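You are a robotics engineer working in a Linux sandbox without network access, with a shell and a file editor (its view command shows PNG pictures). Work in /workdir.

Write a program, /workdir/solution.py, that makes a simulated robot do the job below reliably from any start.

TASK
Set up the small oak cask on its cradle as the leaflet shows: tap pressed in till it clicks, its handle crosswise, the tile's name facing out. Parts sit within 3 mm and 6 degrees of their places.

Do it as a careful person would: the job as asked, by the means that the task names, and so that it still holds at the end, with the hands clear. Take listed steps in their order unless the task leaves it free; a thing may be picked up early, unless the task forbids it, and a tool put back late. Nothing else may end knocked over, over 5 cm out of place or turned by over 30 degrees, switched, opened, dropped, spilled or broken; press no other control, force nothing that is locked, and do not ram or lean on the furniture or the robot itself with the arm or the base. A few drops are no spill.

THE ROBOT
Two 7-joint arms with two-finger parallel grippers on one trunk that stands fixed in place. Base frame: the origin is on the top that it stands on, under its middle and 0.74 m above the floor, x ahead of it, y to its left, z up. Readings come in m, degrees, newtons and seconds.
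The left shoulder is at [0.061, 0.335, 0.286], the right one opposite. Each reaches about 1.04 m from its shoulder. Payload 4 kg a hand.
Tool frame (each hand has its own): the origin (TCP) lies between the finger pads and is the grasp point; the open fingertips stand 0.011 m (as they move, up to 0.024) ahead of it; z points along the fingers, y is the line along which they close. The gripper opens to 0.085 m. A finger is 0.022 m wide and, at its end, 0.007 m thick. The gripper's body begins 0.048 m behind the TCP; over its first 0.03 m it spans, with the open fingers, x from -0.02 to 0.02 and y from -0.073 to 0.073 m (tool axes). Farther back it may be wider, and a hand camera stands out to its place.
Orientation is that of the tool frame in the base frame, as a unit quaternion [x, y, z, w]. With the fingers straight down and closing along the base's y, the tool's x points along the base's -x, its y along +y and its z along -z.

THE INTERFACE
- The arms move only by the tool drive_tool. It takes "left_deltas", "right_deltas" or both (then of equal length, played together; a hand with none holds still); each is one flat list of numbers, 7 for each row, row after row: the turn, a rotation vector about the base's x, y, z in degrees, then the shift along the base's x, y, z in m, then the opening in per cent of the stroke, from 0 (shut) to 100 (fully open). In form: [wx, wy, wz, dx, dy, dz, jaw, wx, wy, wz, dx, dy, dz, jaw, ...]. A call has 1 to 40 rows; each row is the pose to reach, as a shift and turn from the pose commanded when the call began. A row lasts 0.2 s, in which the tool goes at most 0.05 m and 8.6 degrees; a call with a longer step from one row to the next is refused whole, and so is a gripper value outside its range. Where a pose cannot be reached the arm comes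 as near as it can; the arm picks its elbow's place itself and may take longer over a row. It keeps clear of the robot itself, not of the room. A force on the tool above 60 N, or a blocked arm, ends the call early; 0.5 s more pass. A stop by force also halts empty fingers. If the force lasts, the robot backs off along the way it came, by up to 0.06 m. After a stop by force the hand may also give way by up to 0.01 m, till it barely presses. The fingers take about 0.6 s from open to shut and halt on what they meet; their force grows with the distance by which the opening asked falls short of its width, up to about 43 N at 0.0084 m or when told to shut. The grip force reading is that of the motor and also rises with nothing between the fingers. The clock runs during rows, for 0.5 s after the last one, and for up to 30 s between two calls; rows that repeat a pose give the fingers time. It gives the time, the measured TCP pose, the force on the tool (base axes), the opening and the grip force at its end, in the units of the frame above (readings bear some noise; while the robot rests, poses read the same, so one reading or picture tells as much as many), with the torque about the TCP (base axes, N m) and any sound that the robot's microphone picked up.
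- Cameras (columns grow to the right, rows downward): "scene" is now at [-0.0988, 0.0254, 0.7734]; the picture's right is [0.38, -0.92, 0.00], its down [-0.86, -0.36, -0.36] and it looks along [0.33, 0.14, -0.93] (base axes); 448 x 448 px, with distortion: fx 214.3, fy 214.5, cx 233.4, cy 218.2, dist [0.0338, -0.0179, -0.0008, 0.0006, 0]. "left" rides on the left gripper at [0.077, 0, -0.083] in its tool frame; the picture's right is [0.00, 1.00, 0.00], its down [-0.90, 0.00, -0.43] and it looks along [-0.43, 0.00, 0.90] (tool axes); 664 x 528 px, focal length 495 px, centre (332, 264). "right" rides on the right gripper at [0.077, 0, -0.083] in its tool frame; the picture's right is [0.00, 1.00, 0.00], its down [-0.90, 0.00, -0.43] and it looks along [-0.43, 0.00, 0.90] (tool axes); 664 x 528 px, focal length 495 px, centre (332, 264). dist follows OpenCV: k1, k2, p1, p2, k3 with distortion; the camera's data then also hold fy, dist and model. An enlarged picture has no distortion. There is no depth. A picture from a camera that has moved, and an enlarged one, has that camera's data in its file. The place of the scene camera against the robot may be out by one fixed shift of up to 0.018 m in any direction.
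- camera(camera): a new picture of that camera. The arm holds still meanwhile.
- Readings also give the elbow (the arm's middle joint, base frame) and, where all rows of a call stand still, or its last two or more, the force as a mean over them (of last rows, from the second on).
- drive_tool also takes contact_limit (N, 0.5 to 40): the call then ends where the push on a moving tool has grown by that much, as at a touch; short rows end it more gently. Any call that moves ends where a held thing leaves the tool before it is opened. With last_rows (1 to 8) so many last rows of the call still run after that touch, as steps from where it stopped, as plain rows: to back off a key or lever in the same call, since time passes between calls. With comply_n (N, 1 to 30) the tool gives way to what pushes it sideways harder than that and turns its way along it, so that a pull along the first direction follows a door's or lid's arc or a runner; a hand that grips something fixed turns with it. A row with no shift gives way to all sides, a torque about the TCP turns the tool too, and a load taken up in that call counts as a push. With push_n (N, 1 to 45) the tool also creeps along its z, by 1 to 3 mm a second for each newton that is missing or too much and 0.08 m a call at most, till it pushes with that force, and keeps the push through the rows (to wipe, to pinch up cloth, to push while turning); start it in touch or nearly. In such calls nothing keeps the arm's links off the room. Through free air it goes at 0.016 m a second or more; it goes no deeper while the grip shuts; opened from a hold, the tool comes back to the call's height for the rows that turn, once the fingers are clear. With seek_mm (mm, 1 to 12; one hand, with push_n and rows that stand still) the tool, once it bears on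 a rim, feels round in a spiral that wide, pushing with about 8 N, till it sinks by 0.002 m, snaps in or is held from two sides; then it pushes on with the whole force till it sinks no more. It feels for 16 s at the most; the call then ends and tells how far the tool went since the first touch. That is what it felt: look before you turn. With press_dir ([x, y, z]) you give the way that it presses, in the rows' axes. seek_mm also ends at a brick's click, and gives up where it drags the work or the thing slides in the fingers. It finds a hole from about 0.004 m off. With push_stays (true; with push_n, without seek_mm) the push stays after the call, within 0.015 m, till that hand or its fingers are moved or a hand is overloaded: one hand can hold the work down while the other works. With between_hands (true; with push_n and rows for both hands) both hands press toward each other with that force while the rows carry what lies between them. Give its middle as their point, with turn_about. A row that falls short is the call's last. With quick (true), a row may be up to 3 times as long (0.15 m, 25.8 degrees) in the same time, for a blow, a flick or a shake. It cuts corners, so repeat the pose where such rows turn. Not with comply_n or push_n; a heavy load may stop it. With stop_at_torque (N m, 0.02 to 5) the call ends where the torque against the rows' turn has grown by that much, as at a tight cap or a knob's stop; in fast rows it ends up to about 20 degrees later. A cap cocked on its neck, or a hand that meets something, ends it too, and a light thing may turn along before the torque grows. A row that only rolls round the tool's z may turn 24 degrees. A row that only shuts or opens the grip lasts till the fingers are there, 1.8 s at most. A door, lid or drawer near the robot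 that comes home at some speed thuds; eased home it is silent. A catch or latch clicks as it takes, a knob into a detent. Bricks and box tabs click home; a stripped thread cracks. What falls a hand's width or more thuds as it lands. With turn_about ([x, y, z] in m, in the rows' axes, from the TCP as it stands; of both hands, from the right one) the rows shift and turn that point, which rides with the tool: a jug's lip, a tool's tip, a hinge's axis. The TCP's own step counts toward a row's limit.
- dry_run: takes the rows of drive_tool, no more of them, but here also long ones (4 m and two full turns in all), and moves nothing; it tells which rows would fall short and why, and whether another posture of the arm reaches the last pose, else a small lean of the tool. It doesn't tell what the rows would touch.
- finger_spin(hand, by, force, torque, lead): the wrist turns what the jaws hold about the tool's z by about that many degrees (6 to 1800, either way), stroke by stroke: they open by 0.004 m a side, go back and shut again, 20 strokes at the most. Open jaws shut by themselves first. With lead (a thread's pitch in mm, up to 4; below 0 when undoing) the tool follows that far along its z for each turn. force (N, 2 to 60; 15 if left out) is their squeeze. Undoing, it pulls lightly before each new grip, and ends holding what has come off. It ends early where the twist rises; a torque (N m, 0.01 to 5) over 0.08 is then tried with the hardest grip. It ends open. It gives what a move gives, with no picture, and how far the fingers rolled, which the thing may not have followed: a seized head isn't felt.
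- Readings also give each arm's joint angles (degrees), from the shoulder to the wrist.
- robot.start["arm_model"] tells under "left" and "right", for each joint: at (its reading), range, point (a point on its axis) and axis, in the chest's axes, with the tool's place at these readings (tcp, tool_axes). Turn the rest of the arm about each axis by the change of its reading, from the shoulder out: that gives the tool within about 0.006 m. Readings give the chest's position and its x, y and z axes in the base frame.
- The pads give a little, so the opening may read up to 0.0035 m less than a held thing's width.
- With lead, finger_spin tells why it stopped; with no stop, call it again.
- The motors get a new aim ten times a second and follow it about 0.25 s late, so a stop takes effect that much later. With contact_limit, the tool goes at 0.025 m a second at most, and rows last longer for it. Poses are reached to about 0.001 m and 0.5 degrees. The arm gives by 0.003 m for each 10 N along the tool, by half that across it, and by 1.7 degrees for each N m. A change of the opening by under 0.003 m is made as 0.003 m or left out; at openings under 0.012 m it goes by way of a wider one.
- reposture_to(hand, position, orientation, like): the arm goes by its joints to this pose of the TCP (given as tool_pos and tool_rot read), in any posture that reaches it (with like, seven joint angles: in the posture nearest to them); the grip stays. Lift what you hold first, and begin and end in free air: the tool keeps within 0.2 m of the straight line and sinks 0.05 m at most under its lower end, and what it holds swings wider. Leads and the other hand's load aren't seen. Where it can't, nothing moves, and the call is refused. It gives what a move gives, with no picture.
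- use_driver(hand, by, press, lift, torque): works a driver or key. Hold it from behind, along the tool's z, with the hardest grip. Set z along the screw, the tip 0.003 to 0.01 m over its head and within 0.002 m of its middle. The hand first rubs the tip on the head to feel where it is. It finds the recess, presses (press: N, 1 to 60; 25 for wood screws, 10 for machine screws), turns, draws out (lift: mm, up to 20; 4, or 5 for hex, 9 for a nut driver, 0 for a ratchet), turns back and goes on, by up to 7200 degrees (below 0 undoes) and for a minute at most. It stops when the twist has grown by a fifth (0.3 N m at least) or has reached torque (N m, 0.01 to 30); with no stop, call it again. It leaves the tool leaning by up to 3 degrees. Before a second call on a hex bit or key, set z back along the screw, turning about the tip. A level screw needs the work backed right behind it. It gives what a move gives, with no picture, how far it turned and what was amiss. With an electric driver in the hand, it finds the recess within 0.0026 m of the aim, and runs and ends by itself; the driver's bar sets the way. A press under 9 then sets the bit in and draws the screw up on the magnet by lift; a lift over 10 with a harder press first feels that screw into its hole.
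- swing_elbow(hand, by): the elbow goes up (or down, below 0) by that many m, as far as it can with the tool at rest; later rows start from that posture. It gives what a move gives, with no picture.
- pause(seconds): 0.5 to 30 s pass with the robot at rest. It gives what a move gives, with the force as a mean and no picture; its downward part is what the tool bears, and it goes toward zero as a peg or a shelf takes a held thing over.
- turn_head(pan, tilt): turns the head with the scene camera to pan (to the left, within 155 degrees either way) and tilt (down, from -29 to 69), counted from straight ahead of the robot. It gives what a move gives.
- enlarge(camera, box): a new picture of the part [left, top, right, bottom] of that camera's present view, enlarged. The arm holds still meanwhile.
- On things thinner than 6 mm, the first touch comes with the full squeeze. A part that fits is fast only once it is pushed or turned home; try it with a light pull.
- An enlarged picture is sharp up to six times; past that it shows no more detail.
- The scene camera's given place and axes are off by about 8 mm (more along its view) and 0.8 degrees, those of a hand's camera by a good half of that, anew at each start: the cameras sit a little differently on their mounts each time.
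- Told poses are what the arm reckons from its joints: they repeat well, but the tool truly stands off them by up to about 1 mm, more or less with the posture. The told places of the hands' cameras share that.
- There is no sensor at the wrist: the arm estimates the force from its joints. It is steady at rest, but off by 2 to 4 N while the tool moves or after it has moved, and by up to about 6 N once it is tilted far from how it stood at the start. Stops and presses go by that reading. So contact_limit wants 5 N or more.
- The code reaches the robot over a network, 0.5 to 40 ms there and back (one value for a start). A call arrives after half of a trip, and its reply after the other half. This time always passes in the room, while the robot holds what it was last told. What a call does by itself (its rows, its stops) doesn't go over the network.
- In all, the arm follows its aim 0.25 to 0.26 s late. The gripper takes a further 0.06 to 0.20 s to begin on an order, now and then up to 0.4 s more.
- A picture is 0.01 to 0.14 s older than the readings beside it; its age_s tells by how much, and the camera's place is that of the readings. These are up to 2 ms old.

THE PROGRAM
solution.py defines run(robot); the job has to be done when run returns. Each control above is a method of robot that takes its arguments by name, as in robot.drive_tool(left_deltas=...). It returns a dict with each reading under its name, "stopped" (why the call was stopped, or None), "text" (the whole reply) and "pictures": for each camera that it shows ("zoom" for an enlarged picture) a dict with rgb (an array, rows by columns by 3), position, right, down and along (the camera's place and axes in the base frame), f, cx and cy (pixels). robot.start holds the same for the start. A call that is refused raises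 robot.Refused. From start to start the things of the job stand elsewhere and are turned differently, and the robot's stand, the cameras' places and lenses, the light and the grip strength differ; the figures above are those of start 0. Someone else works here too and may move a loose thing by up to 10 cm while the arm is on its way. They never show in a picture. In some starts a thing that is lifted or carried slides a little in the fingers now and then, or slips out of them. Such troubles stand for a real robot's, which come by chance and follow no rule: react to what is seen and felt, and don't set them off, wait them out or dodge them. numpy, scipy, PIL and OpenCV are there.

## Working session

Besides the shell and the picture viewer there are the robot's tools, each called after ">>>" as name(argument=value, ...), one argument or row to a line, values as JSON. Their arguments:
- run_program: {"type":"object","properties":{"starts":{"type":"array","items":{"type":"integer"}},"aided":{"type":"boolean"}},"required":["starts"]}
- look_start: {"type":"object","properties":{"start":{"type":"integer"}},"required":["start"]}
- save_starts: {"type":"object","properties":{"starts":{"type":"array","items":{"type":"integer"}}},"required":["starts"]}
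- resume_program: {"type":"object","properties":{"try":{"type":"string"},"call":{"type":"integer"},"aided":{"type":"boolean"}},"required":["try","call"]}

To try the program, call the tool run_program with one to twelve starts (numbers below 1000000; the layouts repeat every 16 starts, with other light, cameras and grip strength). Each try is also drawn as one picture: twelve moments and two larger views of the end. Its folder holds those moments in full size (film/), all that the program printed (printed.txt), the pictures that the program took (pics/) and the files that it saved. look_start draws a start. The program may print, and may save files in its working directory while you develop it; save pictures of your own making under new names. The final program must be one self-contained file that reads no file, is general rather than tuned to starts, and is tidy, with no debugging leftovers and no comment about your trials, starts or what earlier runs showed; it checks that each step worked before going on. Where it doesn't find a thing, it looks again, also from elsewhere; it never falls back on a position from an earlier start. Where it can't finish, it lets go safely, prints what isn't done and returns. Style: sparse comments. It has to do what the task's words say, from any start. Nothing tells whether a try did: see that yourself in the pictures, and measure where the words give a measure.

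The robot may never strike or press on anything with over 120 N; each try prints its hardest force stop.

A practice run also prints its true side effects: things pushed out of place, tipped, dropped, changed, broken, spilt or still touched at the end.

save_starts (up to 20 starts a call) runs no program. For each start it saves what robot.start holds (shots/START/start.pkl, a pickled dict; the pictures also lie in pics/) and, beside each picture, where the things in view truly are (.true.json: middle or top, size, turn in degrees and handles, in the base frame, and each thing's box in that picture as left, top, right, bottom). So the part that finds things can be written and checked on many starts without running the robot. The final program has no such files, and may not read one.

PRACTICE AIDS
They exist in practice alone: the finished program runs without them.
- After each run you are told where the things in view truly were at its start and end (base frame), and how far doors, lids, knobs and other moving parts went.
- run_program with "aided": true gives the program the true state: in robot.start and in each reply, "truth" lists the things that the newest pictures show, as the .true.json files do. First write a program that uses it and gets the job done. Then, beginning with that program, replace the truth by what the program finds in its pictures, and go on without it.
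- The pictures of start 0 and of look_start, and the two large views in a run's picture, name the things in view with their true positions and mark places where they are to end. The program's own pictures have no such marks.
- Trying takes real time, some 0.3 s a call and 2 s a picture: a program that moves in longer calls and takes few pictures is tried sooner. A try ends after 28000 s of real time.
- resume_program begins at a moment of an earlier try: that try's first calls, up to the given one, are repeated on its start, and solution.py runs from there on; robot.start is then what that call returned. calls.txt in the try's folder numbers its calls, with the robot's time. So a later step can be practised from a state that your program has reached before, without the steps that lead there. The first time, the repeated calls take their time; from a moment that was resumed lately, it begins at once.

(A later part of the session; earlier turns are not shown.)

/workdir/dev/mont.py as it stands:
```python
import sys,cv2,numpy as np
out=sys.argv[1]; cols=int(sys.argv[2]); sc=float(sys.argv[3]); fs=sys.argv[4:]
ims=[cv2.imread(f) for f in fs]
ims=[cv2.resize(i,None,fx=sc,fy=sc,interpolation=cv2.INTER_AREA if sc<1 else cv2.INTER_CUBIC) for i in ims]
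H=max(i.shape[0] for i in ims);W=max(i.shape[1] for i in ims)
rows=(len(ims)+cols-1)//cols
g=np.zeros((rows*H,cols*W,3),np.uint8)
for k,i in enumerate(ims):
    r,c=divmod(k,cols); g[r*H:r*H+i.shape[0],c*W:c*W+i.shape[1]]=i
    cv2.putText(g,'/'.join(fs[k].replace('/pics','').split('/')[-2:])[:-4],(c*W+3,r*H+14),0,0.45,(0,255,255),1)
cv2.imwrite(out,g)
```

```bash
cd /workdir && cat runs/017_start1/log.txt | sed 's/J \[[^]]*\]//' | grep -v 'cradle \|holder \|slack' | awk '/^  (8[5-9]|9[0-9]|10[0-9]|12[3-9]|13[0-6]|15[7-9]|16[0-9]|18[6-9]|19[0-9]) /||/left \[/||/plan/||/seat/' | grep -v 'cask 0\|^plan xx' | cut -c1-150
```

```text
  86 drive r [335.3 135.3 194.2] F [2.3, 0.0, -2.0] [-0.2, -0.3, 0.6] w 63.8   
  87 drive r [335.4 135.  187.1] F [2.4, 0.0, -1.9] [1.4, -0.9, 2.0] w 63.8  stopped in row 9 (right hand): the force on the tool changed by as much a
  88 drive r [335.9 135.1 186.6] F [2.3, 0.0, -1.9] [-0.1, -3.8, 14.5] w 65.4   
  89 drive r [335.4 136.  185.7] F [2.2, 0.0, -1.9] [-2.3, -4.1, 27.2] w 67.6   
  90 drive r [335.1 135.8 186.2] F [2.3, 0.1, -1.9] [-4.7, -5.8, 38.4] w 66.5   
  91 drive r [334.8 135.5 186.1] F [2.3, 0.0, -1.9] [-1.0, -1.2, 41.7] w 67.3   
  92 drive l [336.2 337.6 104.8] F [0.7, -3.5, 0.5] [-1.2, -1.1, 41.6] w 23.9   
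  94 drive l [335.3 318.2 105.6] F [0.2, 1.1, -2.4] [-1.2, -0.9, 41.6] w 23.9   
  96 drive l [334.4 313.2 105.8] F [0.6, -0.1, -1.2] [-1.0, -0.7, 41.5] w 23.9   
  97 drive l [334.4 305.9 105.5] F [1.1, 0.4, -1.0] [-0.8, -0.8, 41.5] w 23.9   
  98 drive l [334.6 295.5 105.4] F [-0.6, 2.8, -1.5] [-1.1, -0.8, 41.5] w 23.9   
  99 drive r [334.9 135.8 185.8] [334.4 295.3 105.8] F [-0.8, 9.1, -2.8] [-2.9, -6.4, 45.0] w 67.6   
   left [-2.35 -0.03  0.16 -0.18  0.46  0.28] [-1.4  9.2 -1.6] [-2.7 -6.1 44.4]
  100 drive r [334.8 136.  185.6] [334.5 295.2 105.8] F [-3.1, 19.9, -0.6] [-2.4, -14.3, 47.4] w 68.0   
   left [-2.27  0.09  0.15 -0.1   0.54  0.29] [-3.7 20.   0.6] [ -2.2 -14.   46.8]
  101 drive r [334.9 136.1 185.6] [333.8 294.8 106.2] F [-1.4, 25.0, -1.5] [-2.2, -19.2, 45.5] w 67.6   
   left [-1.95 -0.54  0.5   0.    0.85  0.64] [-2.  25.1 -0.3] [ -2.  -18.9  44.9]
  102 drive r [334.8 136.2 185.4] [333.5 294.5 106.3] F [-2.7, 33.9, 0.8] [-1.2, -24.0, 46.8] w 68.0   
   left [-1.71 -0.76  0.57  0.2   1.11  0.92] [-3.3 34.   2. ] [ -1.  -23.7  46.2]
  103 drive r [335.1 138.4 185.8] [334.2 293.2 106.1] F [2.7, 34.4, -4.6] [0.2, -24.7, 44.3] w 68.0   heard: snap
   left [-0.48 -0.15  0.33  0.12  1.43  0.42] [ 2.1 34.5 -3.4] [  0.4 -24.4  43.7]
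  104 drive r [335.3 139.9 186.3] [334.2 292.9 105.9] F [4.3, 11.6, 0.7] [1.3, -7.3, 40.3] w 68.0   
  105 drive r [335.1 139.8 186.3] [334.1 293.  105.8] F [5.0, -1.1, -1.4] [1.3, -2.3, 42.0] w 68.0   
  106 drive r [335.1 139.8 186.3] [334.2 293.1 105.8] F [-0.3, -0.2, -0.2] [0.3, -1.5, 43.5] w 68.0   
   left [-0.19 -0.23  0.14  0.03  0.62 -0.01] [-0.9 -0.1  1. ] [ 0.5 -1.2 42.9]
  107 drive l [333.9 293.1 104.9] F [-1.0, 1.2, -2.4] [0.3, -1.5, 43.5] w 37.6   
  108 drive l [334.2 308.4 147.3] F [-0.2, -1.7, -1.1] [0.4, -1.3, 43.5] w 37.6   
      tap 0.75 moved [-2.98  0.24  0.78  0.51  0.17 -0.  ] seat [-0.98  0.1   1.27  0.3   0.85 -0.08]
plan handle 28.3 side 110.0 90.0 lean 0.0 roll 0.0
      handle 0.98 moved [ 0.06  0.77  0.14 -0.01  0.18  0.07] seat [ 0.3   0.04  0.15 -0.01  0.17  0.05]
      handle 0.96 moved [ 0.2  -0.23  0.28 -0.05 -0.09  0.05] seat [ 0.51  0.01  0.45 -0.06  0.06 -0.02]
      tap 0.84 moved [ 0.65  0.36 -0.74 -0.04 -1.51 -0.08] seat [-0.27 -0.11  0.69  0.26 -0.65 -0.07]
      tap 0.92 moved [-0.07 -0.54  1.51  0.18  0.67  0.14] seat [-0.7  -0.12  2.23  0.44  0.02  0.07]
  123 drive l [333.8 287.7 153.6] F [-1.3, -1.4, -0.4] [0.3, -1.0, 43.3] w 38.0   
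  124 drive l [333.9 287.5 147. ] F [0.4, -2.8, -0.2] [0.1, -0.9, 43.2] w 38.0   
  125 drive l [334.2 287.5 137.1] F [-0.7, -1.3, 0.1] [0.0, -0.8, 43.3] w 38.0   
  126 drive l [334.3 287.4 132.8] F [0.7, -1.1, 2.1] [0.2, -1.0, 43.3] w 38.0   
   left [-0.43 -0.27 -1.45 -0.05  0.05  0.41] [2.  0.3 2.5]
  127 drive l [334.6 287.4 132.7] F [-4.1, -2.3, 20.6] [0.4, -0.5, 43.0] w 38.0   
   left [-0.43 -0.44 -1.55  0.12  0.05  0.41] [-2.8 -0.9 21. ]
  128 drive l [334.6 287.3 132.6] F [-3.4, -2.3, 22.6] [0.4, -0.6, 43.2] w 38.0   
   left [-0.4  -0.57 -1.65 -0.05 -0.11  0.41] [-2.1 -0.9 23. ]
  129 drive l [334.6 287.2 132.3] F [-2.7, -0.2, 26.0] [0.4, -0.6, 43.4] w 38.0   
   left [-0.56 -0.76 -1.95 -0.29 -0.03  0.41] [-1.4  1.2 26.4]
  130 drive l [334.6 287.  128.6] F [-1.8, 1.2, 24.6] [0.3, -0.8, 43.2] w 37.6   
   left [-0.76 -0.86 -5.65 -0.45 -0.03  0.57] [-0.5  2.6 25. ]
  131 drive l [334.2 287.2 128.7] F [2.2, -3.4, 2.5] [-0.1, -0.6, 43.5] w 37.6   
  132 drive l [333.7 287.2 128.8] F [1.2, -2.2, 0.0] [0.2, -0.7, 43.2] w 37.6   
      tap 0.71 moved [ 1.19  0.01  0.03 -0.07  2.37  0.02] seat [-0.06 -0.53  2.31  0.38  2.42  0.17]
  134 drive l [334.1 288.1 129. ] F [-1.1, -0.4, -0.3] [0.1, -0.7, 43.3] w 52.1   
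  135 drive l [334.1 288.5 173.9] F [-0.1, -0.5, -2.8] [0.0, -0.6, 43.3] w 52.1   
      tap 0.93 moved [-0.89  0.08 -0.73  0.06 -0.22 -0.17] seat [-0.19  0.1   1.7   0.44  2.23 -0.08]
      handle 0.28 moved [ 0.88 -0.09 -0.69 -0.05  0.22 -0.17] seat [-0.21  0.25 -4.99 -0.11  2.65  0.31]
plan bung 28.7 side 110.0 120.0 lean 0.0 roll 0.0
      bung 0.94 moved [ 0.29 -0.23 -0.05 -0.11  0.18 -0.07] seat [-0.1   0.13 -0.03 -0.11  0.17 -0.01]
      bung 0.87 moved [ 0.03  0.43 -0.04  0.02  0.18  0.03] seat [-0.29  0.1  -0.05 -0.09  0.34 -0.04]
  157 drive l [334.  171.7 219.7] F [-0.7, -2.2, 0.9] [1.0, -0.3, 0.5] w 27.0   
  158 drive l [334.5 171.8 211.5] F [2.9, -2.8, 1.6] [0.8, -0.5, 0.1] w 27.0   
  159 drive l [335.8 171.8 207.5] F [-3.5, -2.3, 2.4] [0.6, -0.5, 0.3] w 27.0   
   left [-0.8  -1.11 -1.04  0.41 -0.28 -0.36] [-1.3 -0.2  3.2]
  160 drive l [335.7 171.7 207.4] F [-5.0, 0.0, 16.1] [0.6, -0.5, 0.3] w 27.0   
   left [-0.83 -1.17 -1.15  0.15 -0.3  -0.21] [-2.8  2.1 16.9]
  161 drive l [335.8 171.7 207.3] F [-3.7, -1.6, 22.6] [0.8, -0.6, 0.4] w 27.0   
   left [-1.07 -1.47 -1.25 -0.12 -0.06 -0.21] [-1.5  0.5 23.4]
  162 drive l [335.6 171.8 206.9] F [-3.3, 0.8, 26.5] [0.8, -0.5, 0.3] w 27.0   
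   left [-0.96 -1.39 -1.65 -0.18  0.04 -0.21] [-1.1  2.9 27.3]
  163 drive l [335.5 171.4 204. ] F [-2.5, -3.0, 24.6] [0.8, -0.5, 0.4] w 27.0   
   left [-1.49 -1.02 -4.54 -0.09  0.36 -0.26] [-0.3 -0.9 25.4]
  164 drive l [335.7 171.5 202.9] F [-5.6, -0.7, 41.8] [0.7, -0.4, 0.4] w 27.0   
   left [-1.5  -1.24 -5.64 -0.09  0.36 -0.26] [-3.4  1.4 42.6]
  165 drive l [335.5 171.6 203. ] F [1.7, -4.3, 18.1] [0.7, -0.5, 0.3] w 27.0   
  166 drive l [334.5 172.8 203.3] F [2.9, -2.7, -0.9] [0.7, -0.3, 0.3] w 27.0   
  168 drive l [333.1 173.6 203.4] F [0.7, -3.2, 0.2] [0.7, -0.4, 0.3] w 41.4   
  169 drive l [332.9 173.  248.6] F [0.6, -1.6, -1.2] [0.6, -0.2, 0.4] w 41.4   
      bung 0.88 moved [-0.36  0.62  4.16  0.21 -0.75  0.18] seat [ 0.14 -0.4  -0.92  0.14 -0.96  0.01]
plan vent peg 28.9 side 57.0 60.0 lean 0.0 roll 0.0
      vent peg 0.80 moved [ 0.34  0.1   0.04  0.01 -0.62  0.12] seat [-0.4   0.19  0.04  0.01 -0.63 -0.01]
      vent peg 0.82 moved [ 0.33  0.28 -0.01  0.13  0.1   0.03] seat [ 0.2   0.3   0.05  0.15 -0.54 -0.07]
      bung 0.31 moved [-1.47 -3.17  2.5   2.86 -0.63  0.21] seat [-1.19 -2.27  0.8   2.89 -1.39  0.03]
      bung 0.15 moved [ 0.87  1.26 -0.   -2.12  1.25  0.03] seat [-1.19 -2.27  0.8   2.89 -1.39  0.03]
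  186 drive r [337.1 171.2 241. ] F [1.8, -3.2, -1.1] [0.1, -1.0, 0.8] w 12.9   
  187 drive r [336.4 171.  232.7] F [1.8, -3.3, -1.1] [-1.3, -0.2, 1.1] w 12.9   
  188 drive r [336.  171.1 228.5] F [1.9, -3.3, -1.1] [-0.5, 0.2, 1.7] w 12.9   
   left [-0.44  0.49 -1.74 -0.02 -0.12 -0.14] [-0.2  0.4  1.5]
  189 drive r [336.  171.3 226.4] F [1.9, -3.4, -1.1] [-0.4, -2.4, 9.0] w 12.9   
   left [-0.13  0.61 -3.84  0.02 -0.28 -0.14] [-0.1 -2.2  8.8]
  190 drive r [336.  171.3 226.3] F [1.9, -3.3, -1.1] [-0.8, -3.4, 16.6] w 12.9   
   left [ 0.24  0.5  -3.93 -0.11 -0.73 -0.14] [-0.5 -3.2 16.4]
  191 drive r [336.3 171.6 225.9] F [1.9, -3.3, -1.1] [-1.2, -3.6, 25.3] w 12.9   
   left [ 1.04  0.48 -4.32  0.01 -1.21 -0.04] [-0.9 -3.4 25.1]
  192 drive r [336.3 171.2 223.9] F [1.9, -3.3, -1.1] [-0.7, 0.4, 26.4] w 12.9   
   left [ 1.04  0.29 -6.31  0.03 -1.62 -0.04] [-0.4  0.6 26.2]
  193 drive r [336.  171.2 222.3] F [1.9, -3.3, -1.1] [-2.1, -2.5, 33.6] w 12.9   
   left [ 1.07  0.44 -7.9  -0.08 -1.82  0.01] [-1.8 -2.3 33.4]
  194 drive r [335.9 171.1 222.4] F [1.9, -3.4, -1.1] [1.1, 2.5, 21.3] w 12.9   
  195 drive r [335.9 170.5 222.4] F [1.9, -3.3, -1.1] [1.8, 3.6, 9.3] w 12.9   
      bung 0.80 moved [ 0.59  1.36 -2.42 -0.65 -0.37 -0.01] seat [-0.06 -0.2  -1.8   1.53 -1.33 -0.03]
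  197 drive r [335.9 170.5 222.4] F [1.9, -3.4, -1.1] [0.3, 0.4, 0.4] w 27.0   
  198 drive r [335.6 166.9 260.8] F [1.9, -3.5, -1.1] [-0.9, -1.2, 0.9] w 27.0   
      bung 1.00 moved [-0.53 -0.87  0.81 -0.01  0.9  -0.08] seat [ 0.41  0.48 -0.74 -0.01  0.43  0.01]
      vent peg 0.93 moved [ 0.48  0.31  5.13 -0.47  0.98 -0.06] seat [ 0.29 -0.11 -0.85  0.5  -0.09 -0.01]
```

```bash
cd /workdir && ls runs/017_start1/v*.jpg | tr '\n' ' '; python3 dev/mont.py dev/m.png 3 0.8 runs/017_start1/v{120,122,136,155,182,184}.jpg; grep -A4 '^18[24] see' runs/017_start1/log.txt | cut -c1-150
```

```text
runs/017_start1/v085.jpg runs/017_start1/v093.jpg runs/017_start1/v095.jpg runs/017_start1/v109.jpg runs/017_start1/v113.jpg runs/017_start1/v116.jpg runs/017_start1/v120.jpg runs/017_start1/v122.jpg runs/017_start1/v133.jpg runs/017_start1/v136.jpg runs/017_start1/v146.jpg runs/017_start1/v149.jpg runs/017_start1/v153.jpg runs/017_start1/v155.jpg runs/017_start1/v167.jpg runs/017_start1/v170.jpg runs/017_start1/v175.jpg runs/017_start1/v178.jpg runs/017_start1/v182.jpg runs/017_start1/v184.jpg runs/017_start1/v196.jpg runs/017_start1/v199.jpg 182 see r slack [-0.33  0.21  0.22 -0.05 -0.03 -0.05]
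      cradle 0.67 moved [ 0.1  -0.68  0.    0.   -0.    1.08] 
      cask 0.93 moved [1.06 0.6  0.75 0.13 0.19 0.22] seat [ 0.99  3.4  -0.03  0.22 -0.08 -1.01]
      bung 0.31 moved [-1.47 -3.17  2.5   2.86 -0.63  0.21] seat [-1.19 -2.27  0.8   2.89 -1.39  0.03]
      vent peg 0.71 moved [-0.73  0.21 -0.34 -0.51 -0.01 -0.03] inhand [ 0.22  0.47 47.12]
--
184 see r slack [-0.19  0.1   0.28 -0.03 -0.02 -0.06]
      cradle 0.62 moved [ 0.67  0.51  0.   -0.   -0.    0.01] 
      cask 0.88 moved [ 0.48  0.11  0.01 -0.02 -2.46  0.04] seat [ 0.81  2.98 -0.02  0.18 -2.53 -0.99]
      bung 0.15 moved [ 0.87  1.26 -0.   -2.12  1.25  0.03] seat [-1.19 -2.27  0.8   2.89 -1.39  0.03]
      vent peg 0.71 moved [ 0.59 -0.71 -0.06 -0.65 -0.21  0.02] inhand [ 0.27  0.87 47.2 ]
```

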